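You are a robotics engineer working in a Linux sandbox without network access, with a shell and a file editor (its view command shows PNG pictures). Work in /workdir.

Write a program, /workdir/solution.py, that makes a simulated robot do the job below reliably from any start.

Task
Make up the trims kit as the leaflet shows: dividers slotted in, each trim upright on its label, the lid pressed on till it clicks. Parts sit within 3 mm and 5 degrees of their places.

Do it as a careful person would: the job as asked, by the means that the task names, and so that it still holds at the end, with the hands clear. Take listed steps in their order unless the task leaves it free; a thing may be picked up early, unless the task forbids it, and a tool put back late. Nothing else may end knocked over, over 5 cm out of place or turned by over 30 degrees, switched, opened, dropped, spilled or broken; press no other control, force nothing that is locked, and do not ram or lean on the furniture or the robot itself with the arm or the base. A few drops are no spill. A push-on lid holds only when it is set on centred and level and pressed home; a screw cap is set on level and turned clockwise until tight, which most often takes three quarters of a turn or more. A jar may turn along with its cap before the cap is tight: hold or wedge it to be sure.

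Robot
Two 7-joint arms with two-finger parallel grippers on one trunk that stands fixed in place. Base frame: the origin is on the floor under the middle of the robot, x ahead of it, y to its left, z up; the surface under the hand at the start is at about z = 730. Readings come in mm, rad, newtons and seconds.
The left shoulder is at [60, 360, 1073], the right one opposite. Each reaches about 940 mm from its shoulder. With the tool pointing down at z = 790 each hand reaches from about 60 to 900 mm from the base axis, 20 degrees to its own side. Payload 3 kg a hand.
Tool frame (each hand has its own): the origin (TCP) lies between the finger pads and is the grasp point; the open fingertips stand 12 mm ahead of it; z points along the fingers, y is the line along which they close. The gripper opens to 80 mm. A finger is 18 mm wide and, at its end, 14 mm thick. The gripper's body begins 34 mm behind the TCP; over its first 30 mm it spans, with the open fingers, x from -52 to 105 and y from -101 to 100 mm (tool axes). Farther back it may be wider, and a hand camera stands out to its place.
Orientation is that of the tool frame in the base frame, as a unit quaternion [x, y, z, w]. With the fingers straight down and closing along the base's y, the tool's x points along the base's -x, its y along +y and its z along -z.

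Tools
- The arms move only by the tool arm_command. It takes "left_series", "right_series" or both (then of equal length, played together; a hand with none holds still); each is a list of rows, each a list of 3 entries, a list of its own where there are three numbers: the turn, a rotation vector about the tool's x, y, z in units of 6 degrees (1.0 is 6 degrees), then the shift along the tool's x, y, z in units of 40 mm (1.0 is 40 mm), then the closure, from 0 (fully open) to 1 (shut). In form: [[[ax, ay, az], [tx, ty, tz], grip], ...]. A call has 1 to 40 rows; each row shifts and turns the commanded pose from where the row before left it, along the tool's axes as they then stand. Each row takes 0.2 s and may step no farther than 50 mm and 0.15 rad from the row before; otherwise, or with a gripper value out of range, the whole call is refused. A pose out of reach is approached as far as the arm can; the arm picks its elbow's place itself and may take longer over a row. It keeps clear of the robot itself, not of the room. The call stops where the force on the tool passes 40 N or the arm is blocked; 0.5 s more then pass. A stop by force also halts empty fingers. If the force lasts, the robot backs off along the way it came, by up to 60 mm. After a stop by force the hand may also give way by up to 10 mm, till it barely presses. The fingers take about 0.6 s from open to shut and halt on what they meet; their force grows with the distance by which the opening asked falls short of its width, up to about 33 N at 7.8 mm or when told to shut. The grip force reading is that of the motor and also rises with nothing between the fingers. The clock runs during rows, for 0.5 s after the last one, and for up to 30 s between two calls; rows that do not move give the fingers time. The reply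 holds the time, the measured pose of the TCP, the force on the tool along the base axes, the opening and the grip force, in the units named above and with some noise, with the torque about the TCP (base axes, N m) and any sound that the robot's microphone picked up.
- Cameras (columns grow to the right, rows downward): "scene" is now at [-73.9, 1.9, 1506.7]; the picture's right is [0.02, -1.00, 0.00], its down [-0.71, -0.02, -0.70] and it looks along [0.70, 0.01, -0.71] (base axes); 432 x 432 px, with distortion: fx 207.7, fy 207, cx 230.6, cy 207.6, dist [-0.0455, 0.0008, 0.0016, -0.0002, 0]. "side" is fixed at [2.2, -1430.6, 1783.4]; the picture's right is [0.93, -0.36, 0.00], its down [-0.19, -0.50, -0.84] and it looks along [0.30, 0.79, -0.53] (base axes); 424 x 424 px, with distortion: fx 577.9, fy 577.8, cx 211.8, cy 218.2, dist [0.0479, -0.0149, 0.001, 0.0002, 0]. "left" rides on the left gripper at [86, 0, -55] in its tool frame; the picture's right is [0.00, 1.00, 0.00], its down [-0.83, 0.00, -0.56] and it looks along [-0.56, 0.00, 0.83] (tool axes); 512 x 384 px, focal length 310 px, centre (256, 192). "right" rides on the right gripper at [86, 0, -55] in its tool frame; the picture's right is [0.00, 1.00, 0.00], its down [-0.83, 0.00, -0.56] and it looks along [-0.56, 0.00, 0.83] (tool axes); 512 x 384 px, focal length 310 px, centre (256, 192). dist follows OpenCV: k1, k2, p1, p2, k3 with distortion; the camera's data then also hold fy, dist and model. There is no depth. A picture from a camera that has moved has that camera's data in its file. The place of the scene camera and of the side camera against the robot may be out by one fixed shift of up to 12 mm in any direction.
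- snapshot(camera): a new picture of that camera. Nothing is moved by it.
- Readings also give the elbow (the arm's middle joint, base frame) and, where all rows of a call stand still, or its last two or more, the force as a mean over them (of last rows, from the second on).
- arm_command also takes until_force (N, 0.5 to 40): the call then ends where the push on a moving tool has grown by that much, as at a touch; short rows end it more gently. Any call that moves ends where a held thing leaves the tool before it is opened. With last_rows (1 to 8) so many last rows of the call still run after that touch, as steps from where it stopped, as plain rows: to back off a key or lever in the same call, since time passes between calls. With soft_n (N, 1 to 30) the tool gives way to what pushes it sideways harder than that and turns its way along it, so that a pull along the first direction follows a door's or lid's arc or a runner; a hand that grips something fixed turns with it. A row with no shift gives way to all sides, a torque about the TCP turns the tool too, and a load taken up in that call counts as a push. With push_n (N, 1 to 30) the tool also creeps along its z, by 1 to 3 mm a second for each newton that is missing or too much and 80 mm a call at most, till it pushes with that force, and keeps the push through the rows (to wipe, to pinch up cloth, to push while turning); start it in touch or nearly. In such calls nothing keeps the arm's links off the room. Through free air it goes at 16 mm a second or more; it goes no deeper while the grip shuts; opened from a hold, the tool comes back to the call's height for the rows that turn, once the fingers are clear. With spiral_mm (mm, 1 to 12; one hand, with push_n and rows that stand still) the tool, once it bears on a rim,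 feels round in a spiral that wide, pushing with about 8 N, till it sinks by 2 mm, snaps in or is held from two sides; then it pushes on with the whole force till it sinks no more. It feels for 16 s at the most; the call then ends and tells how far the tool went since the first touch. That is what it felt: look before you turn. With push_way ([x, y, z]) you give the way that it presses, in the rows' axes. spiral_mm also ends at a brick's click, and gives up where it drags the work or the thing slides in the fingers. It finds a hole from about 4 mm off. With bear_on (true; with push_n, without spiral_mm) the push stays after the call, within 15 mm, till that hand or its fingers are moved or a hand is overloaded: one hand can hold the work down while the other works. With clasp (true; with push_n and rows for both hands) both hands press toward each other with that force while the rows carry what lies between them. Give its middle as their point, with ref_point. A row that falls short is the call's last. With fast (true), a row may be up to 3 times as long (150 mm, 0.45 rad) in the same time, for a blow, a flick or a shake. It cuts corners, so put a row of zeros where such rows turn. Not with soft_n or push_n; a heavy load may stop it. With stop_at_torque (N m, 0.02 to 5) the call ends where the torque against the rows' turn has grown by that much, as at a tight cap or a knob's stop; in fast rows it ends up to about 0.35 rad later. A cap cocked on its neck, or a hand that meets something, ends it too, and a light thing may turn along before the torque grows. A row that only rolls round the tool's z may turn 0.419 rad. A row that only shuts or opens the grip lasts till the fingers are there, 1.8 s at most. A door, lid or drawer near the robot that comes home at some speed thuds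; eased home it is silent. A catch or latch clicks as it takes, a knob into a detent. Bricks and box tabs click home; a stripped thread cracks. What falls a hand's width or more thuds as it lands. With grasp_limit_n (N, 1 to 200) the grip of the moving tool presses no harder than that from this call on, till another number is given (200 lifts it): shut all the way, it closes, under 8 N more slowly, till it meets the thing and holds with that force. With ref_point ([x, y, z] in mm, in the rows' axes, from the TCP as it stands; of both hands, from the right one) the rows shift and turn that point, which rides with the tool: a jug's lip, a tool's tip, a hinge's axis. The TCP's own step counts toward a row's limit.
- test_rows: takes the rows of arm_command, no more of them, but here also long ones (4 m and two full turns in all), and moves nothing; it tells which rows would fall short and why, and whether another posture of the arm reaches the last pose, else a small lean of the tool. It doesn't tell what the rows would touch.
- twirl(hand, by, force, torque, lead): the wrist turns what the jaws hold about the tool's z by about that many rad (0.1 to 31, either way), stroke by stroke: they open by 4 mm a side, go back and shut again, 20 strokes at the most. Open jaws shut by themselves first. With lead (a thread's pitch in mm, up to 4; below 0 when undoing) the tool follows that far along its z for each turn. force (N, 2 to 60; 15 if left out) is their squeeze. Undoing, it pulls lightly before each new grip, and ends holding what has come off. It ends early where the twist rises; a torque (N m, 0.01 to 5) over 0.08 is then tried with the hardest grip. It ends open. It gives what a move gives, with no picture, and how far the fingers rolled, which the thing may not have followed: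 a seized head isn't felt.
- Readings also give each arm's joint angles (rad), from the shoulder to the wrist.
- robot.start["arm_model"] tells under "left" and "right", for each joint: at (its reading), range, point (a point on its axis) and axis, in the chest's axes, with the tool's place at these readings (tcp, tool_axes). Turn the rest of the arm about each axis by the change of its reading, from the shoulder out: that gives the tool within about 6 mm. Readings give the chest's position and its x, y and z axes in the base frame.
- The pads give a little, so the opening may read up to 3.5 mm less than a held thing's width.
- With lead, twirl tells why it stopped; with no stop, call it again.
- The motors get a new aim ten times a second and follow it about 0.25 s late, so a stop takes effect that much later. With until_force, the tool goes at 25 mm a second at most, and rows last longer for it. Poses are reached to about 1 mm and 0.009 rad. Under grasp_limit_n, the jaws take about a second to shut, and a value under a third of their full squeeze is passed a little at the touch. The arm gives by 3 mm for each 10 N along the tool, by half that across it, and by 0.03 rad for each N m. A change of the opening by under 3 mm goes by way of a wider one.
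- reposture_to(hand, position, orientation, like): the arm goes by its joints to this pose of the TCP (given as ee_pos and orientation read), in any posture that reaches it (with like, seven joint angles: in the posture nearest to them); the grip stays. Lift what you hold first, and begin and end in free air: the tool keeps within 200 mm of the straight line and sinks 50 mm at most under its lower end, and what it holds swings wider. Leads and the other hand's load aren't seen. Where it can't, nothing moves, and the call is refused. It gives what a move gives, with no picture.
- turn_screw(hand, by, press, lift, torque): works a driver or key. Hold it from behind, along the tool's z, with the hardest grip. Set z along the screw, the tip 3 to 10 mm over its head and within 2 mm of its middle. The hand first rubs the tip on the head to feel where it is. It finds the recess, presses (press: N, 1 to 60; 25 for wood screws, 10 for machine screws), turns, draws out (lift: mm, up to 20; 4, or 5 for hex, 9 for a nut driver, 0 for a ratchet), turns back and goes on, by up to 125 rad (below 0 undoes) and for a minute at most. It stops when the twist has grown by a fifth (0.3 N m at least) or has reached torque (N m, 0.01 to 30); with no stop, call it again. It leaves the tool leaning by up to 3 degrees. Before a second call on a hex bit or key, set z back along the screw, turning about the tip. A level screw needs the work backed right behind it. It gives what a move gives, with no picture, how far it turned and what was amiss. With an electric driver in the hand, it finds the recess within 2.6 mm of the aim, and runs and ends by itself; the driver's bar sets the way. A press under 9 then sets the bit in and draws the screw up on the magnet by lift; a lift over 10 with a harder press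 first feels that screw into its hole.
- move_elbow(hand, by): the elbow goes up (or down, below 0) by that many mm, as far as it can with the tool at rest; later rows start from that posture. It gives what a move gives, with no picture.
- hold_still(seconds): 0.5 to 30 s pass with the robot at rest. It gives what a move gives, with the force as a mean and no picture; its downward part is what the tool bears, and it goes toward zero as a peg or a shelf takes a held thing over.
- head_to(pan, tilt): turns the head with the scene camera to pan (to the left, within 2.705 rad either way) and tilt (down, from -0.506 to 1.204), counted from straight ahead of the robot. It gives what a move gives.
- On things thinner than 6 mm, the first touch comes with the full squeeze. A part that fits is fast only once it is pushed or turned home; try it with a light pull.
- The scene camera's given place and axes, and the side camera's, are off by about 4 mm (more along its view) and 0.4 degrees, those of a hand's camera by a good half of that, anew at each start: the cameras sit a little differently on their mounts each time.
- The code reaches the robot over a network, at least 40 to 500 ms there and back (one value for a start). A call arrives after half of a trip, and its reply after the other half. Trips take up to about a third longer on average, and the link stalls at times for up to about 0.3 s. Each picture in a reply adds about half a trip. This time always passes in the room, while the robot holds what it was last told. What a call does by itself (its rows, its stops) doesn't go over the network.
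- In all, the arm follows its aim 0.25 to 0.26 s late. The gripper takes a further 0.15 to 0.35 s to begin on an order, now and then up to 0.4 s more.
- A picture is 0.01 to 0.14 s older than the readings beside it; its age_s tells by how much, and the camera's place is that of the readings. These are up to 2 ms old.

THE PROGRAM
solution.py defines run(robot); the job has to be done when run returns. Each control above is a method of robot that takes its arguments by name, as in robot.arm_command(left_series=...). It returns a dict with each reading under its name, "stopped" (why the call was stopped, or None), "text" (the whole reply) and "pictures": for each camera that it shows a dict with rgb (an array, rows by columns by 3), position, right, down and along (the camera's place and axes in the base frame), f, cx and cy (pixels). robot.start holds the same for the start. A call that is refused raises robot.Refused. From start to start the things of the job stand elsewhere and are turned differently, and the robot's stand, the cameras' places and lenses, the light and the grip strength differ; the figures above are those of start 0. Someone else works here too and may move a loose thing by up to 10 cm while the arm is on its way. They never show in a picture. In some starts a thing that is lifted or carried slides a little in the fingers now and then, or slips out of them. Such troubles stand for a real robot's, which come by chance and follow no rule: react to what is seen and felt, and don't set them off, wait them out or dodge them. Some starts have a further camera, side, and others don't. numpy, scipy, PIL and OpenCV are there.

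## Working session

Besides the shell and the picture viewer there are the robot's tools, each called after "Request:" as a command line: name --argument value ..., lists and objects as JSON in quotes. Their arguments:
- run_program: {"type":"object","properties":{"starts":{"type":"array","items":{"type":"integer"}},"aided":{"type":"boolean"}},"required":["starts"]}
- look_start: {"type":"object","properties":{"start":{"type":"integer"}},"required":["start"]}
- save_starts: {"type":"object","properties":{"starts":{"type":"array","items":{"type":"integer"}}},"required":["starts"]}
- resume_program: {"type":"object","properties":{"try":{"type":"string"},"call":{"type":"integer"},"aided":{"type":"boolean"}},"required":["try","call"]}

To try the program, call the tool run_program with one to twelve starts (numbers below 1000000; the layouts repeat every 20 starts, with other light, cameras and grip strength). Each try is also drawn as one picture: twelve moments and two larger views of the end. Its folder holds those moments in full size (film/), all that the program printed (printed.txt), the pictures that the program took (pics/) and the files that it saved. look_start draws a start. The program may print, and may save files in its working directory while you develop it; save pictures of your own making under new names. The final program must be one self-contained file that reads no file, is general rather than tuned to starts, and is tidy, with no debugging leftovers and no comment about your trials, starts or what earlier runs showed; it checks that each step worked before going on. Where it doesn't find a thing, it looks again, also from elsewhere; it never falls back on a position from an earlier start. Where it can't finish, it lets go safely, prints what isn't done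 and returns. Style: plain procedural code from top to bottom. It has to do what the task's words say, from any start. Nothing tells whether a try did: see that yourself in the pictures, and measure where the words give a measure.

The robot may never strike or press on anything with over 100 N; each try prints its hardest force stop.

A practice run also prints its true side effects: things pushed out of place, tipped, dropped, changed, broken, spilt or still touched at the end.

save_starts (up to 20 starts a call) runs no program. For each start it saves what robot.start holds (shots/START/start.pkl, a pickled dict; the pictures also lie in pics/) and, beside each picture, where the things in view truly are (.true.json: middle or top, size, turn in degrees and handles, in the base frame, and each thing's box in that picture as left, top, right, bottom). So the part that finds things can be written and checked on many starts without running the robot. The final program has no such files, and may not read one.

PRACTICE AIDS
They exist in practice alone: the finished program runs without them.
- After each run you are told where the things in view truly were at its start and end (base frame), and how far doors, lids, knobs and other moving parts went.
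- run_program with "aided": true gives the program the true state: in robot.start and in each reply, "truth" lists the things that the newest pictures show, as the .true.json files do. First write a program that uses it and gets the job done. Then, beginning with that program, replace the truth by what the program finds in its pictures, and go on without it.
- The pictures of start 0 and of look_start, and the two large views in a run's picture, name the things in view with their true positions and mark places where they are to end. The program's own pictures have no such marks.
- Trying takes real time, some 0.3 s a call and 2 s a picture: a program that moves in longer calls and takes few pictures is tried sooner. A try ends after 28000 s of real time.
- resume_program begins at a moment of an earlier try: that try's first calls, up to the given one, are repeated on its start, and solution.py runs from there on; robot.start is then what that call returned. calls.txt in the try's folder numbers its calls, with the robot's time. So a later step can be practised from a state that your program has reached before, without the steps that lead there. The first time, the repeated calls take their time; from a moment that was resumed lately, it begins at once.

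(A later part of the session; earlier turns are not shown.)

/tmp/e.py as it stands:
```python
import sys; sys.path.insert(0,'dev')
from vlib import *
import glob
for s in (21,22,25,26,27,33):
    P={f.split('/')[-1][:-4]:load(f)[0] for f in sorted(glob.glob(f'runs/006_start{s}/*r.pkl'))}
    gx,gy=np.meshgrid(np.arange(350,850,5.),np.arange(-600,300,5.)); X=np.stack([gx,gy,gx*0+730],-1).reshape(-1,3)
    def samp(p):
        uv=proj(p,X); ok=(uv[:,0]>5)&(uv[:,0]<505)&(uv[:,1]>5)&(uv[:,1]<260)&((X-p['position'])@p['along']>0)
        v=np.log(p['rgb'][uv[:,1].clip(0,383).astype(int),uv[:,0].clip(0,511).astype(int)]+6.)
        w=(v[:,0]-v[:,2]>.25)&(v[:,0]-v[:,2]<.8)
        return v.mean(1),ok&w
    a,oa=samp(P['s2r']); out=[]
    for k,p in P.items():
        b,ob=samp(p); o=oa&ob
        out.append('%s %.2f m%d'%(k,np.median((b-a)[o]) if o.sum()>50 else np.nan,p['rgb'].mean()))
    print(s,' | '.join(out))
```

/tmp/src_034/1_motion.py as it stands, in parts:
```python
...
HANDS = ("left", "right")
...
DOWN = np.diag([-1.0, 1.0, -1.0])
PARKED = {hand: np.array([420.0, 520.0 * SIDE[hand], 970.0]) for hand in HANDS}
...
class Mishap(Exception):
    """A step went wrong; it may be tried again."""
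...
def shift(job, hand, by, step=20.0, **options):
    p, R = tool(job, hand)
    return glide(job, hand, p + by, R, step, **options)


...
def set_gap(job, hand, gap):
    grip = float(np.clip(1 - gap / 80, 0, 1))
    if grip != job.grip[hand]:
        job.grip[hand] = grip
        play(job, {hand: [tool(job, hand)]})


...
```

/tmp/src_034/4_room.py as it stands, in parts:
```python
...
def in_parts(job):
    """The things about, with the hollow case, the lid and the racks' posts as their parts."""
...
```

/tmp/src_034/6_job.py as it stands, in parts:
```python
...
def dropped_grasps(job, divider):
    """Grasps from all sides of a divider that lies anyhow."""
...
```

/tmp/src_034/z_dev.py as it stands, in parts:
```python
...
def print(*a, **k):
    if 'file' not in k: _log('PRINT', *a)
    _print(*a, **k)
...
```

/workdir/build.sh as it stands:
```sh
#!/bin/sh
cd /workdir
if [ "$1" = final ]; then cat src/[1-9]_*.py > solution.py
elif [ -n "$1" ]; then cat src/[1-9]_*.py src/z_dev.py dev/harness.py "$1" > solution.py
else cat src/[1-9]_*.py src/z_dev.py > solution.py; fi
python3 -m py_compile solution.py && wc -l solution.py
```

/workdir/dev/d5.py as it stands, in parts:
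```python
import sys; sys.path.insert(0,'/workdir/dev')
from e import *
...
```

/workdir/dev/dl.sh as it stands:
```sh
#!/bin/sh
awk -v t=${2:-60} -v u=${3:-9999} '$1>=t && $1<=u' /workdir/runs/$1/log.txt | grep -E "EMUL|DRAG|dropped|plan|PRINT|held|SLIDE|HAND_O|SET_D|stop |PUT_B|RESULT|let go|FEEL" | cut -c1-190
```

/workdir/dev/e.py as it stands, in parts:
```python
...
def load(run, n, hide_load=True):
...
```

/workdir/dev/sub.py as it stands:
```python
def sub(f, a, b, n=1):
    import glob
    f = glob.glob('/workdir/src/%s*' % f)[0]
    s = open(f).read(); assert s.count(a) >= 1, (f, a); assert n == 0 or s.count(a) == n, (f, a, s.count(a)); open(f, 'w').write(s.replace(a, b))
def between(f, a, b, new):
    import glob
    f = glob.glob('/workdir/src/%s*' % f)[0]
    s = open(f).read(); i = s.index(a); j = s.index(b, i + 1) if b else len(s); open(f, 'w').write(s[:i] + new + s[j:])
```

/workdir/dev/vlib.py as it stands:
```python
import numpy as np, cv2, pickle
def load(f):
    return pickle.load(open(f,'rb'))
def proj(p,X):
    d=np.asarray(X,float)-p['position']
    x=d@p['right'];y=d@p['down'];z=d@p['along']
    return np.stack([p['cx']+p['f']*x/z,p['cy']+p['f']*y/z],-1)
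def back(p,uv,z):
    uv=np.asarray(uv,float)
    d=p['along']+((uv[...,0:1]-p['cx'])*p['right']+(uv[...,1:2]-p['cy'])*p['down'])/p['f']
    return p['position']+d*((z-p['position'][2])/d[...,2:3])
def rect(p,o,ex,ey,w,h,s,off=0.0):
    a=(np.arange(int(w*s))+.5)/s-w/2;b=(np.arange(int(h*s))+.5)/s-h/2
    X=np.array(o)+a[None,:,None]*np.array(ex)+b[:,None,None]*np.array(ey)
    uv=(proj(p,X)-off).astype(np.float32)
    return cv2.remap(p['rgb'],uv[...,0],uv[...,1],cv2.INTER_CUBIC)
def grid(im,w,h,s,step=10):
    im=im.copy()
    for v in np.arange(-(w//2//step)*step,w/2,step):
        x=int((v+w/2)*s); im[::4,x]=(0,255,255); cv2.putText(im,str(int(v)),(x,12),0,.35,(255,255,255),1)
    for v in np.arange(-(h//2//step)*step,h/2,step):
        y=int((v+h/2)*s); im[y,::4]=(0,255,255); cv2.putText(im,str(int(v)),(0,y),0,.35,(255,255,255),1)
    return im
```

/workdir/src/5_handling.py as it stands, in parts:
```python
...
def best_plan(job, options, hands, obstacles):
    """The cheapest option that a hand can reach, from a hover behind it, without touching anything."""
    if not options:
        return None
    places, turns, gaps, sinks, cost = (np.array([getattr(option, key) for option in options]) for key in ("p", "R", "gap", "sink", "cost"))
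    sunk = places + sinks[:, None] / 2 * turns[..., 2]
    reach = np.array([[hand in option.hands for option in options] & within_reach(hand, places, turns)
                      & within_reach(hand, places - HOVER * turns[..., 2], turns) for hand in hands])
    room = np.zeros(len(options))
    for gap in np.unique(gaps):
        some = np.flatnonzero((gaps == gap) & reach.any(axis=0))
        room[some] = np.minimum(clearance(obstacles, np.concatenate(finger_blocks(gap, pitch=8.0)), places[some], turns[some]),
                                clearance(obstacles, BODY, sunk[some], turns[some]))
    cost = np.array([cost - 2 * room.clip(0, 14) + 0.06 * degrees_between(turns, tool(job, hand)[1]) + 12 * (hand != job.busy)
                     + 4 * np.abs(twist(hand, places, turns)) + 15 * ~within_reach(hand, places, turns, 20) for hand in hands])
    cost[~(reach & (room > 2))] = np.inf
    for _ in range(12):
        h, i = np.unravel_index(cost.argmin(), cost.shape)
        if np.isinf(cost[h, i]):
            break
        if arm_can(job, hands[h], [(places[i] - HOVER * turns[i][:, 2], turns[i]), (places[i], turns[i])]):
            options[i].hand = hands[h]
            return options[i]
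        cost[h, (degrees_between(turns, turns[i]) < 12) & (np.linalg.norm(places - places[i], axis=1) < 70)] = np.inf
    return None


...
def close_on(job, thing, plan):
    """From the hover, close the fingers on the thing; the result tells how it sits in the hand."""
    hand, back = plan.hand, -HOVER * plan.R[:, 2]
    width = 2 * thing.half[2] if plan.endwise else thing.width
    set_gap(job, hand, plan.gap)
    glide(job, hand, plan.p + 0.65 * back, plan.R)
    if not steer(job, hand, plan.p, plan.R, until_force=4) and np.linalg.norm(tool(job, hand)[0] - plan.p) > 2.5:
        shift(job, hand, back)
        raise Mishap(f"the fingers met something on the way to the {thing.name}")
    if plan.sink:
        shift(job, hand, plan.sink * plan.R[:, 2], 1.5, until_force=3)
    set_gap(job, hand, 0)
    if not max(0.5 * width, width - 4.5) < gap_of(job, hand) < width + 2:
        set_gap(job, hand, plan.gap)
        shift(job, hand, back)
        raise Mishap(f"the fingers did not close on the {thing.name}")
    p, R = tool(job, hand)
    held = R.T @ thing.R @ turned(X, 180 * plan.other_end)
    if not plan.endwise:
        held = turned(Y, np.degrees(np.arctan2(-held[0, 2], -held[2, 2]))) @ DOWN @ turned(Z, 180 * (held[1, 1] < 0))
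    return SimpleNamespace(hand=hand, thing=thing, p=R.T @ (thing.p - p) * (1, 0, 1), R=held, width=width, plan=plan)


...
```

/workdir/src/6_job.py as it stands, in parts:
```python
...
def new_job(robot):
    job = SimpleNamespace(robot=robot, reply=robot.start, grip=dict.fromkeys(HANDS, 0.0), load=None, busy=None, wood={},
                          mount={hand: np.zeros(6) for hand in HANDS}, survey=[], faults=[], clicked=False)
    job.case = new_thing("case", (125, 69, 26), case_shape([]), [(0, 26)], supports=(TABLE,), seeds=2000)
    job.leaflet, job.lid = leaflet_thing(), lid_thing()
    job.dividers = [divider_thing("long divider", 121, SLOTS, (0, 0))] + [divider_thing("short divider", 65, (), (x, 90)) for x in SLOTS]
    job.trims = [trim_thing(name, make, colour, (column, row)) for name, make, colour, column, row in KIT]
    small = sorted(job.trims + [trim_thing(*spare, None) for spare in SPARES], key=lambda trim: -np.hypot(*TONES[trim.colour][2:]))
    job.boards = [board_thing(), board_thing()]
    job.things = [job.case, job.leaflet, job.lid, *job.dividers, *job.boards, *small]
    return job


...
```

Request:
run_program --starts '[64,65,66,67,68,69,70,71]' --aided true

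```text
start 64: the program ran to its end; ended at 741 s after 379 calls; force stops 0; side effects: none; picture: runs/035_start64/film.png
truly, at the start (base frame, mm): trims case middle [481.0, -253.0, 756.0], turned 4.0 degrees; long divider middle [558.0, -505.0, 758.0], turned -90.0 degrees; short divider middle [591.0, -445.0, 758.0], turned -90.0 degrees; short divider middle [621.0, -565.0, 758.0], turned -90.0 degrees; short divider middle [651.0, -445.0, 758.0], turned -90.0 degrees; small white spool middle [746.0, 14.0, 757.0], turned -90.0 degrees; small red spool middle [788.0, 18.0, 757.0], turned -179.0 degrees; small blue spool middle [725.0, 188.0, 757.0], turned -105.0 degrees; needle tube middle [653.0, 46.0, 757.0], turned -11.0 degrees; elastic roll middle [493.0, -108.0, 745.0], turned 132.0 degrees; size label roll middle [464.0, 33.0, 745.0], turned -121.0 degrees; orange button pot middle [481.0, 165.0, 748.0], turned 110.0 degrees; press stud tin middle [507.0, 300.0, 744.0], turned 132.0 degrees; trims case lid middle [751.0, -505.0, 752.0], turned -90.0 degrees; trims kit parts board middle [683.0, 125.0, 734.0], turned -90.0 degrees; small pink spool middle [578.0, 159.0, 757.0], turned -90.0 degrees
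truly, at the end (base frame, mm): trims case middle [476.0, -256.0, 756.0], turned 4.0 degrees; long divider middle [476.0, -256.0, 756.0], turned -176.0 degrees; short divider middle [415.0, -261.0, 756.0], turned -86.0 degrees; short divider middle [476.0, -256.0, 756.0], turned -86.0 degrees; short divider middle [537.0, -252.0, 756.0], turned -86.0 degrees; small white spool middle [382.0, -230.0, 755.0], turned -152.0 degrees; small red spool middle [444.0, -224.0, 755.0], turned 165.0 degrees; small blue spool middle [504.0, -221.0, 755.0], turned 178.0 degrees; needle tube middle [565.0, -215.0, 755.0], turned -57.0 degrees; elastic roll middle [386.0, -297.0, 751.0], turned 100.0 degrees; size label roll middle [447.0, -292.0, 751.0], turned -168.0 degrees; orange button pot middle [510.0, -287.0, 754.0], turned 63.0 degrees; press stud tin middle [571.0, -283.0, 750.0], turned 71.0 degrees; trims case lid middle [476.0, -256.0, 789.0], turned -176.0 degrees; trims kit parts board middle [683.0, -505.0, 740.0], turned -90.0 degrees; purple button pot middle [653.0, 227.0, 756.0], turned -90.0 degrees
The kit is made up and the lid has clicked on.

start 65: the program ran to its end; ended at 829 s after 457 calls; force stops 0; side effects: none; picture: runs/035_start65/film.png
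truly, at the start (base frame, mm): trims case middle [727.0, -210.0, 756.0], turned -90.0 degrees; long divider middle [658.0, -505.0, 758.0], turned -90.0 degrees; short divider middle [691.0, -445.0, 758.0], turned -90.0 degrees; short divider middle [721.0, -565.0, 758.0], turned -90.0 degrees; short divider middle [751.0, -445.0, 758.0], turned -90.0 degrees; small white spool middle [869.0, -147.0, 749.0], turned -55.0 degrees; small red spool middle [491.0, 48.0, 749.0], turned 89.0 degrees; small blue spool middle [800.0, 106.0, 757.0], turned -8.0 degrees; needle tube middle [615.0, -217.0, 749.0], turned 122.0 degrees; elastic roll middle [850.0, -211.0, 745.0], turned -42.0 degrees; size label roll middle [587.0, 184.0, 745.0], turned 82.0 degrees; orange button pot middle [661.0, -24.0, 752.0], turned -26.0 degrees; press stud tin middle [676.0, 333.0, 744.0], turned -87.0 degrees; trims case lid middle [851.0, -505.0, 752.0], turned -90.0 degrees; small pink spool middle [678.0, 159.0, 757.0], turned -90.0 degrees
truly, at the end (base frame, mm): trims case middle [725.0, -213.0, 756.0], turned -91.0 degrees; long divider middle [725.0, -213.0, 756.0], turned -91.0 degrees; short divider middle [727.0, -152.0, 756.0], turned 179.0 degrees; short divider middle [725.0, -214.0, 756.0], turned 179.0 degrees; short divider middle [724.0, -275.0, 756.0], turned 179.0 degrees; small white spool middle [761.0, -122.0, 755.0], turned -96.0 degrees; small red spool middle [760.0, -184.0, 755.0], turned 63.0 degrees; small blue spool middle [759.0, -245.0, 755.0], turned -19.0 degrees; needle tube middle [757.0, -306.0, 755.0], turned 155.0 degrees; elastic roll middle [694.0, -120.0, 751.0], turned -68.0 degrees; size label roll middle [692.0, -183.0, 751.0], turned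 41.0 degrees; orange button pot middle [691.0, -243.0, 754.0], turned -24.0 degrees; press stud tin middle [690.0, -305.0, 750.0], turned -113.0 degrees; trims case lid middle [725.0, -213.0, 789.0], turned -91.0 degrees; trims kit parts board middle [783.0, -505.0, 740.0], turned -90.0 degrees
The kit is made up and the lid has clicked on.

start 66: the program ran to its end; ended at 672 s after 408 calls; force stops 0; side effects: none; picture: runs/035_start66/film.png
truly, at the start (base frame, mm): trims case middle [428.0, -88.0, 756.0], turned -10.0 degrees; long divider middle [558.0, -405.0, 758.0], turned -90.0 degrees; short divider middle [591.0, -345.0, 758.0], turned -90.0 degrees; short divider middle [621.0, -465.0, 758.0], turned -90.0 degrees; short divider middle [651.0, -345.0, 758.0], turned -90.0 degrees; small white spool middle [450.0, 227.0, 749.0], turned 79.0 degrees; small red spool middle [601.0, 421.0, 749.0], turned 109.0 degrees; small blue spool middle [422.0, 124.0, 749.0], turned 102.0 degrees; needle tube middle [481.0, 33.0, 749.0], turned 2.0 degrees; elastic roll middle [526.0, 285.0, 750.0], turned -20.0 degrees; size label roll middle [821.0, 195.0, 753.0], turned -67.0 degrees; orange button pot middle [733.0, 374.0, 752.0], turned 86.0 degrees; press stud tin middle [764.0, 104.0, 752.0], turned 135.0 degrees; trims case lid middle [817.0, -437.0, 752.0], turned -20.0 degrees; small pink spool middle [578.0, 259.0, 757.0], turned -90.0 degrees; purple button pot middle [653.0, 327.0, 756.0], turned -90.0 degrees
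truly, at the end (base frame, mm): trims case middle [424.0, -92.0, 756.0], turned -10.0 degrees; long divider middle [424.0, -92.0, 756.0], turned -10.0 degrees; short divider middle [364.0, -82.0, 756.0], turned -100.0 degrees; short divider middle [424.0, -92.0, 756.0], turned -100.0 degrees; short divider middle [483.0, -103.0, 756.0], turned -100.0 degrees; small white spool middle [338.0, -43.0, 755.0], turned 90.0 degrees; small red spool middle [399.0, -53.0, 755.0], turned 88.0 degrees; small blue spool middle [460.0, -64.0, 755.0], turned 128.0 degrees; needle tube middle [520.0, -75.0, 755.0], turned 41.0 degrees; elastic roll middle [328.0, -110.0, 751.0], turned 11.0 degrees; size label roll middle [387.0, -120.0, 751.0], turned -159.0 degrees; orange button pot middle [447.0, -131.0, 754.0], turned 25.0 degrees; press stud tin middle [508.0, -142.0, 750.0], turned 145.0 degrees; trims case lid middle [424.0, -92.0, 789.0], turned -10.0 degrees; trims kit parts board middle [683.0, -405.0, 740.0], turned -90.0 degrees; purple button pot middle [653.0, 327.0, 756.0], turned -90.0 degrees
the fingers did not close on the needle tube; trying again
The kit is made up and the lid has clicked on.

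start 67: the program ran to its end; ended at 676 s after 399 calls; force stops 0; side effects: none; picture: runs/035_start67/film.png
truly, at the start (base frame, mm): trims case middle [643.0, -93.0, 756.0], turned -82.0 degrees; long divider middle [558.0, -405.0, 758.0], turned -90.0 degrees; short divider middle [591.0, -345.0, 758.0], turned -90.0 degrees; short divider middle [621.0, -465.0, 758.0], turned -90.0 degrees; short divider middle [651.0, -345.0, 758.0], turned -90.0 degrees; small white spool middle [564.0, 47.0, 744.0], turned 7.0 degrees; small red spool middle [489.0, 393.0, 749.0], turned -19.0 degrees; small blue spool middle [741.0, 134.0, 757.0], turned -171.0 degrees; needle tube middle [501.0, -94.0, 749.0], turned -67.0 degrees; elastic roll middle [552.0, 182.0, 753.0], turned 102.0 degrees; size label roll middle [444.0, -194.0, 745.0], turned 40.0 degrees; orange button pot middle [431.0, 125.0, 748.0], turned 1.0 degrees; press stud tin middle [623.0, 258.0, 752.0], turned -94.0 degrees; trims case lid middle [751.0, -405.0, 752.0], turned -90.0 degrees; small pink spool middle [578.0, 259.0, 757.0], turned -90.0 degrees; purple button pot middle [653.0, 327.0, 756.0], turned -90.0 degrees
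truly, at the end (base frame, mm): trims case middle [638.0, -95.0, 756.0], turned -83.0 degrees; long divider middle [638.0, -95.0, 756.0], turned -83.0 degrees; short divider middle [630.0, -34.0, 756.0], turned -173.0 degrees; short divider middle [638.0, -96.0, 756.0], turned -173.0 degrees; short divider middle [645.0, -155.0, 756.0], turned -173.0 degrees; small white spool middle [659.0, -1.0, 755.0], turned -122.0 degrees; small red spool middle [666.0, -61.0, 755.0], turned -15.0 degrees; small blue spool middle [674.0, -121.0, 755.0], turned -154.0 degrees; needle tube middle [681.0, -182.0, 755.0], turned -84.0 degrees; elastic roll middle [593.0, -8.0, 751.0], turned 55.0 degrees; size label roll middle [600.0, -69.0, 751.0], turned 23.0 degrees; orange button pot middle [608.0, -129.0, 754.0], turned -46.0 degrees; press stud tin middle [615.0, -190.0, 750.0], turned -152.0 degrees; trims case lid middle [638.0, -95.0, 789.0], turned -83.0 degrees; purple button pot middle [653.0, 327.0, 756.0], turned -90.0 degrees; small pink spool middle [578.0, 259.0, 757.0], turned -90.0 degrees
the fingers did not close on the red spool; trying again
The kit is made up and the lid has clicked on.

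start 68: the program ran to its end; ended at 857 s after 451 calls; force stops 0; side effects: none; picture: runs/035_start68/film.png
truly, at the start (base frame, mm): trims case middle [638.0, -134.0, 756.0], turned -94.0 degrees; long divider middle [558.0, -455.0, 758.0], turned -90.0 degrees; short divider middle [591.0, -395.0, 758.0], turned -90.0 degrees; short divider middle [621.0, -515.0, 758.0], turned -90.0 degrees; short divider middle [651.0, -395.0, 758.0], turned -90.0 degrees; small white spool middle [450.0, -36.0, 749.0], turned -66.0 degrees; small red spool middle [548.0, 128.0, 757.0], turned 157.0 degrees; small blue spool middle [749.0, 116.0, 757.0], turned -76.0 degrees; needle tube middle [737.0, 355.0, 749.0], turned -150.0 degrees; elastic roll middle [428.0, 327.0, 745.0], turned 52.0 degrees; size label roll middle [785.0, -196.0, 745.0], turned -34.0 degrees; orange button pot middle [771.0, 178.0, 756.0], turned 65.0 degrees; press stud tin middle [479.0, -127.0, 744.0], turned -55.0 degrees; trims case lid middle [751.0, -455.0, 752.0], turned -90.0 degrees; small pink spool middle [562.0, 206.0, 757.0], turned -90.0 degrees; purple button pot middle [637.0, 273.0, 756.0], turned -90.0 degrees
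truly, at the end (base frame, mm): trims case middle [634.0, -138.0, 756.0], turned -94.0 degrees; long divider middle [634.0, -138.0, 756.0], turned -94.0 degrees; short divider middle [634.0, -138.0, 756.0], turned -4.0 degrees; short divider middle [638.0, -77.0, 756.0], turned -4.0 degrees; short divider middle [630.0, -199.0, 756.0], turned 176.0 degrees; small white spool middle [672.0, -49.0, 755.0], turned -31.0 degrees; small red spool middle [668.0, -109.0, 755.0], turned -175.0 degrees; small blue spool middle [664.0, -170.0, 755.0], turned -150.0 degrees; needle tube middle [661.0, -232.0, 755.0], turned 151.0 degrees; elastic roll middle [606.0, -44.0, 751.0], turned 50.0 degrees; size label roll middle [602.0, -104.0, 751.0], turned -17.0 degrees; orange button pot middle [599.0, -165.0, 754.0], turned 70.0 degrees; press stud tin middle [594.0, -228.0, 750.0], turned -84.0 degrees; trims case lid middle [634.0, -138.0, 789.0], turned -94.0 degrees; trims kit parts board middle [683.0, -455.0, 740.0], turned -90.0 degrees; purple button pot middle [637.0, 273.0, 756.0], turned -90.0 degrees
the red spool slipped out of the fingers; trying again
The kit is made up and the lid has clicked on.

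start 69: the program ran to its end; ended at 325 s after 176 calls; force stops 0; side effects: none; picture: runs/035_start69/film.png
truly, at the start (base frame, mm): trims case middle [604.0, 42.0, 756.0], turned 166.0 degrees; long divider middle [608.0, -255.0, 758.0], turned -90.0 degrees; short divider middle [641.0, -195.0, 758.0], turned -90.0 degrees; short divider middle [671.0, -315.0, 758.0], turned -90.0 degrees; short divider middle [701.0, -195.0, 758.0], turned -90.0 degrees; small white spool middle [519.0, 183.0, 749.0], turned -47.0 degrees; small red spool middle [734.0, 176.0, 749.0], turned 164.0 degrees; small blue spool middle [771.0, 247.0, 757.0], turned -147.0 degrees; needle tube middle [828.0, 333.0, 757.0], turned -12.0 degrees; elastic roll middle [674.0, 431.0, 753.0], turned -179.0 degrees; size label roll middle [792.0, 467.0, 753.0], turned 63.0 degrees; orange button pot middle [488.0, 557.0, 748.0], turned 85.0 degrees; press stud tin middle [591.0, 209.0, 744.0], turned -54.0 degrees; trims case lid middle [855.0, -305.0, 750.0], turned 83.0 degrees; trims kit parts board middle [733.0, -255.0, 740.0], turned -90.0 degrees; small pink spool middle [628.0, 409.0, 757.0], turned -90.0 degrees
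truly, at the end (base frame, mm): trims case middle [602.0, 43.0, 756.0], turned 165.0 degrees; long divider middle [602.0, 42.0, 756.0], turned -14.0 degrees; short divider middle [634.0, -105.0, 743.0], turned -98.0 degrees; short divider middle [672.0, -315.0, 758.0], turned -90.0 degrees; short divider middle [703.0, -196.0, 758.0], turned -90.0 degrees; small white spool middle [519.0, 183.0, 749.0], turned -47.0 degrees; small red spool middle [734.0, 176.0, 749.0], turned 164.0 degrees; small blue spool middle [771.0, 247.0, 757.0], turned -147.0 degrees; needle tube middle [828.0, 333.0, 757.0], turned -12.0 degrees; elastic roll middle [674.0, 431.0, 753.0], turned -179.0 degrees; size label roll middle [792.0, 467.0, 753.0], turned 63.0 degrees; orange button pot middle [488.0, 557.0, 748.0], turned 85.0 degrees; press stud tin middle [591.0, 209.0, 744.0], turned -54.0 degrees; trims case lid middle [856.0, -306.0, 750.0], turned 83.0 degrees; blue jersey middle [491.0, -740.0, 752.0]; small pink spool middle [628.0, 409.0, 757.0], turned -90.0 degrees
the short divider slipped out of the fingers; trying again
the fingers did not close on the short divider; trying again
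the fingers did not close on the short divider; trying again
the fingers did not close on the short divider; trying again
the fingers did not close on the short divider; trying again
the fingers did not close on the short divider; trying again
Not done: the short divider is not in place; the short divider is not in place; the short divider is not in place; the needle tube is not in place; the blue spool is not in place; the red spool is not in place; the white spool is not in place; the press stud tin is not in place; the orange button pot is not in place; the size label roll is not in place; the elastic roll is not in place; the lid is not in place

start 70: the program ran to its end; ended at 632 s after 348 calls; force stops 0; side effects: none; picture: runs/035_start70/film.png
truly, at the start (base frame, mm): trims case middle [531.0, 1.0, 756.0], turned -19.0 degrees; long divider middle [558.0, -305.0, 758.0], turned -90.0 degrees; short divider middle [591.0, -245.0, 758.0], turned -90.0 degrees; short divider middle [621.0, -365.0, 758.0], turned -90.0 degrees; short divider middle [651.0, -245.0, 758.0], turned -90.0 degrees; small white spool middle [580.0, 512.0, 749.0], turned -173.0 degrees; small red spool middle [779.0, 395.0, 757.0], turned -101.0 degrees; small blue spool middle [785.0, 327.0, 757.0], turned -16.0 degrees; needle tube middle [471.0, 402.0, 749.0], turned 39.0 degrees; elastic roll middle [749.0, 267.0, 753.0], turned 113.0 degrees; size label roll middle [715.0, -87.0, 745.0], turned 164.0 degrees; orange button pot middle [417.0, 234.0, 748.0], turned 89.0 degrees; press stud tin middle [592.0, 239.0, 752.0], turned -122.0 degrees; trims case lid middle [794.0, -430.0, 749.0], turned -107.0 degrees; small pink spool middle [578.0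, 359.0, 757.0], turned -90.0 degrees; purple button pot middle [653.0, 427.0, 756.0], turned -90.0 degrees
truly, at the end (base frame, mm): trims case middle [527.0, -2.0, 756.0], turned -19.0 degrees; long divider middle [528.0, -1.0, 756.0], turned -19.0 degrees; short divider middle [470.0, 18.0, 756.0], turned -110.0 degrees; short divider middle [528.0, -2.0, 756.0], turned -109.0 degrees; short divider middle [586.0, -21.0, 756.0], turned -109.0 degrees; small white spool middle [453.0, 61.0, 755.0], turned 160.0 degrees; small red spool middle [509.0, 40.0, 755.0], turned -114.0 degrees; small blue spool middle [567.0, 20.0, 755.0], turned -14.0 degrees; needle tube middle [625.0, 1.0, 755.0], turned 10.0 degrees; elastic roll middle [430.0, -3.0, 751.0], turned 100.0 degrees; size label roll middle [488.0, -24.0, 751.0], turned -135.0 degrees; orange button pot middle [545.0, -44.0, 754.0], turned 89.0 degrees; press stud tin middle [602.0, -63.0, 750.0], turned -120.0 degrees; trims case lid middle [527.0, -2.0, 789.0], turned -19.0 degrees; small pink spool middle [578.0, 359.0, 757.0], turned -90.0 degrees; purple button pot middle [653.0, 427.0, 756.0], turned -90.0 degrees
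The kit is made up and the lid has clicked on.

start 71: the program ran to its end; ended at 613 s after 364 calls; force stops 0; side effects: none; picture: runs/035_start71/film.png
truly, at the start (base frame, mm): trims case middle [489.0, -190.0, 756.0], turned -22.0 degrees; long divider middle [558.0, -505.0, 758.0], turned -90.0 degrees; short divider middle [591.0, -445.0, 758.0], turned -90.0 degrees; short divider middle [621.0, -565.0, 758.0], turned -90.0 degrees; short divider middle [651.0, -445.0, 758.0], turned -90.0 degrees; small white spool middle [518.0, 306.0, 749.0], turned 8.0 degrees; small red spool middle [620.0, 303.0, 749.0], turned -118.0 degrees; small blue spool middle [470.0, 40.0, 749.0], turned 118.0 degrees; needle tube middle [612.0, 99.0, 757.0], turned 32.0 degrees; elastic roll middle [814.0, 180.0, 753.0], turned -78.0 degrees; size label roll middle [463.0, -37.0, 745.0], turned 102.0 degrees; orange button pot middle [779.0, -155.0, 748.0], turned -12.0 degrees; press stud tin middle [780.0, 49.0, 752.0], turned -85.0 degrees; trims case lid middle [751.0, -505.0, 752.0], turned -90.0 degrees; small pink spool middle [578.0, 159.0, 757.0], turned -90.0 degrees; purple button pot middle [653.0, 227.0, 756.0], turned -90.0 degrees
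truly, at the end (base frame, mm): trims case middle [484.0, -191.0, 756.0], turned -22.0 degrees; long divider middle [484.0, -191.0, 756.0], turned -22.0 degrees; short divider middle [428.0, -168.0, 756.0], turned -112.0 degrees; short divider middle [484.0, -191.0, 756.0], turned -112.0 degrees; short divider middle [541.0, -214.0, 756.0], turned -112.0 degrees; small white spool middle [412.0, -126.0, 755.0], turned 8.0 degrees; small red spool middle [468.0, -148.0, 755.0], turned -135.0 degrees; small blue spool middle [526.0, -170.0, 755.0], turned 45.0 degrees; needle tube middle [583.0, -194.0, 755.0], turned -25.0 degrees; elastic roll middle [385.0, -187.0, 751.0], turned -94.0 degrees; size label roll middle [443.0, -211.0, 751.0], turned 43.0 degrees; orange button pot middle [499.0, -234.0, 754.0], turned -24.0 degrees; press stud tin middle [556.0, -257.0, 750.0], turned -157.0 degrees; trims case lid middle [484.0, -191.0, 789.0], turned -22.0 degrees; trims kit parts board middle [682.0, -505.0, 740.0], turned -90.0 degrees; purple button pot middle [653.0, 227.0, 756.0], turned -90.0 degrees
The kit is made up and the lid has clicked on.
```

```bash
cd /workdir && grep -h RESULT runs/035_*/log.txt | cut -c1-140; dev/dl.sh 035_start69 125 260 | grep -v "dropped \[" | cut -c1-150; N=$(grep -m1 "dropped \[" runs/035_start69/log.txt | sed -E 's/.*dropped \[([0-9]+), ([0-9]+), ([0-9]+)\].*/\1 \2 \3/'); python3 dev/e.py 035_start69 $N
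```

```text
  740  RESULT OK [(1.2, 0, 'size label roll'), (1.2, 0, 'red spool'), (1.2, 0, 'elastic roll')] tilt 0
  829  RESULT OK [(1.3, 0, 'elastic roll'), (1.2, 0, 'blue spool'), (1.1, 0, 'size label roll')] tilt 0
  672  RESULT OK [(1.7, 0, 'white spool'), (1.1, 0, 'short divider'), (1.1, 0, 'orange button pot')] tilt 0
  676  RESULT BAD [(2.3, 0, 'needle tube'), (1.7, 0, 'red spool'), (1.5, 180, 'white spool')] tilt 180
  856  RESULT OK [(1.9, 0, 'blue spool'), (1.8, 0, 'red spool'), (1.5, 0, 'white spool')] tilt 0
  325  RESULT BAD [(482.7, 0, 'orange button pot'), (440.8, 0, 'needle tube'), (433.4, 3, 'case lid')] tilt 91
  631  RESULT OK [(1.8, 0, 'short divider'), (1.7, 0, 'white spool'), (1.4, 0, 'needle tube')] tilt 0
  613  RESULT OK [(1.6, 0, 'elastic roll'), (1.5, 0, 'blue spool'), (1.4, 0, 'needle tube')] tilt 0
  125   plan 4 ('right', array([ 641. , -208.1,  773. ]), 'lean 0 gap 17 cost 1', '', '', '')
  134   held short divider  2.3 [-13.3  -0.   15.7] pitch 0.5
  134   REPLY ['stopped in row 11 (right hand): the held thing left the tool; the commanded pose is now the measured one']
  134   stop right [655.2, -21.3, 834.2] [1.1, 1.0, -0.9] gap 0.0
  138  PRINT the short divider slipped out of the fingers; trying again
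  151    dropped_in (array([ 633.3, -105. ,  743.7]), 'e1.13 t0.73 s1.85 tilt 91', 'ERR [ 0.3 -0.   0.7] tilt 92 yaw -99.0')
  151    plan 248 ('right', array([ 625.7, -152.9,  768.3]), 'lean 10 gap 54 cost 69', '', 'endwise', 'onward')
  178  PRINT the fingers did not close on the short divider; trying again
  190    dropped_in (array([ 633.3, -105.1,  744.1]), 'e1.12 t0.73 s1.95 tilt 91', 'ERR [ 0.3 -0.1  1.1] tilt 92 yaw -99.0')
  190    plan 248 ('right', array([ 625.9, -153. ,  768.8]), 'lean 10 gap 54 cost 69', '', 'endwise', 'onward')
  213  PRINT the fingers did not close on the short divider; trying again
  226    dropped_in (array([ 633.8, -105. ,  743.7]), 'e1.13 t0.73 s1.95 tilt 91', 'ERR [ 0.8 -0.   0.7] tilt 92 yaw -99.0')
  226    plan 248 ('right', array([ 626.8, -153. ,  768.3]), 'lean 10 gap 54 cost 69', '', 'endwise', 'onward')
  250  PRINT the fingers did not close on the short divider; trying again
```

View /workdir/v/m1.png

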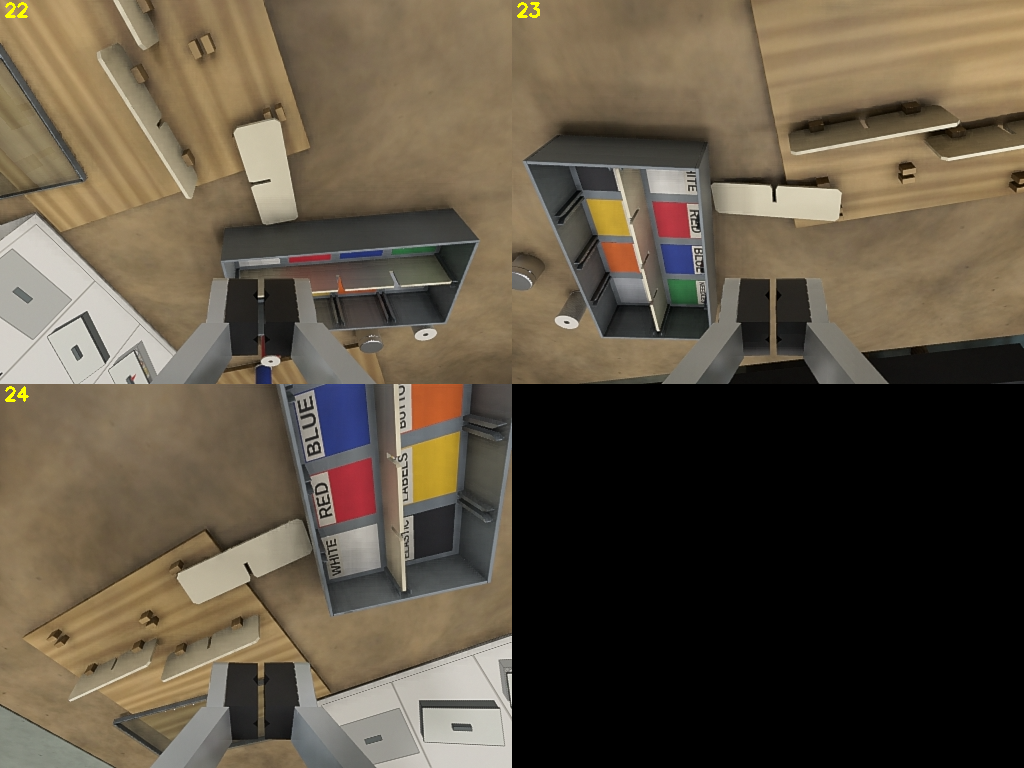

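```bash
cd /workdir && python3 - <<'EOF'
import sys; sys.path.insert(0,'/workdir/dev')
from sub import *
sub('5', '''    """The cheapest option that a hand can reach, from a hover behind it, without touching anything."""''',
'''    """The cheapest option that a hand can reach, from a hover behind it, without touching anything; a place that has failed costs more."""''')
sub('5', '''    sunk = places + sinks[:, None] / 2 * turns[..., 2]
''', '''    sunk = places + sinks[:, None] / 2 * turns[..., 2]
    cost = cost + sum(120 * (np.linalg.norm((places - miss)[:, :2], axis=1) < 11) for miss in job.misses)
''')
sub('5', '''        shift(job, hand, back)
        raise Mishap(f"the fingers met something''', '''        job.misses.append(plan.p)
        shift(job, hand, back)
        raise Mishap(f"the fingers met something''')
sub('5', '''        set_gap(job, hand, plan.gap)
        shift(job, hand, back)
        raise Mishap(f"the fingers did not close''', '''        job.misses.append(plan.p)
        set_gap(job, hand, plan.gap)
        shift(job, hand, back)
        raise Mishap(f"the fingers did not close''')
sub('6', 'survey=[], faults=[], clicked=False)', 'survey=[], misses=[], faults=[], clicked=False)')
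EOF
cat > dev/d6.py <<'EOF'
import sys; sys.path.insert(0,'/workdir/dev')
from e import *
import e
e.arm_can = lambda *a: True
e.tool = lambda job, hand: (PARKED[hand], DOWN)
job, v = load('035_start69', 25)
d = [t for t in job.dividers if not t.home][0]; d.lost=True
for k in range(4):
    plan = best_plan(job, dropped_grasps(job, d), HANDS, in_parts(job))
    print(plan.hand, plan.p, plan.cost, plan.endwise, plan.to_hand_over, plan.gap)
    job.misses.append(plan.p)
EOF
python3 dev/d6.py; grep -h "PRINT\|did not" runs/035_start6[67]/log.txt; for s in 66 67; do grep -B9 "did not close" runs/035_start$s/log.txt | cut -c1-170| tail -6; grep -A4 "did not close" runs/035_start$s/log.txt | grep see | cut -c1-170 | head -1; done
```

```text
right [ 625.7 -152.9  768.3] 68.98603333872143 True True 54.0
right [ 631.3 -115.4  761.8] 153.03603333872144 True False 54.0
right [ 629.5 -127.6  763.9] 156.78603333872144 True False 54.0
right [635.3 -89.1 757.1] 153.03603333872144 True False 54.0
  240  PRINT the fingers did not close on the needle tube; trying again
  672  PRINT The kit is made up and the lid has clicked on.
  348  PRINT the fingers did not close on the red spool; trying again
  676  PRINT The kit is made up and the lid has clicked on.
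  216   let go [ 481.4 -114.6  770.6] gap 2.0 -> 12.0 [0.4, 0.9, 0.6]
  219  PLACE_TRIM needle tube cpu 44 wall 395
  219   plan 2496 ('right', array([480.6,  32.5, 767.5]), 'lean 0 gap 42 cost 0', 'direct', '', '')
  226   see needle tube [27] True [480.7  32.1 749.5] tilt 0 yaw -103.3 ['e0.88 t0.56 s0.81', 'e0.89 t0.56 s0.81'] ERR [-0.3 -0.9  0.5] tilt 0 yaw 2.0
  226   plan 2496 ('right', array([480.7,  32.1, 767.5]), 'lean 0 gap 42 cost 0', 'direct', '', '')
  240  PRINT the fingers did not close on the needle tube; trying again
  245   see needle tube [28] True [531.1  -2.5 749.5] tilt 0 yaw 41.9 ['e0.85 t0.51 s0.81', 'e0.85 t0.51 s0.81'] ERR [ 0.1 -0.5  0.5] tilt 0 yaw 1.0
  326   off blue spool [33] [-0.3 -0.2  0. ] ERR [-0.1 -0.6  0. ] tilt 0 yaw -154.0
  326  PLACE_TRIM red spool cpu 68 wall 568
  326   plan 2496 ('left', array([489.4, 393.5, 768.9]), 'lean 0 gap 46 cost 0', 'direct', '', '')
  334   see red spool [34] True [489.2 393.  749. ] tilt 0 yaw 172.1 ['e0.89 t0.72 s0.64', 'e0.90 t0.72 s0.64'] ERR [ 0.2 -0.   0. ] tilt 0 yaw -19.0
  334   plan 2496 ('left', array([489.2, 393. , 768.9]), 'lean 0 gap 46 cost 0', 'direct', '', '')
  348  PRINT the fingers did not close on the red spool; trying again
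  352   see red spool [35] True [580.4 416.3 749. ] tilt 0 yaw 157.0 ['e0.92 t0.58 s0.57', 'e0.94 t0.58 s0.57'] ERR [0.4 0.3 0. ] tilt 0 yaw -17.0
```

```bash
cd /workdir && ./build.sh
```

```text
1858 solution.py
```

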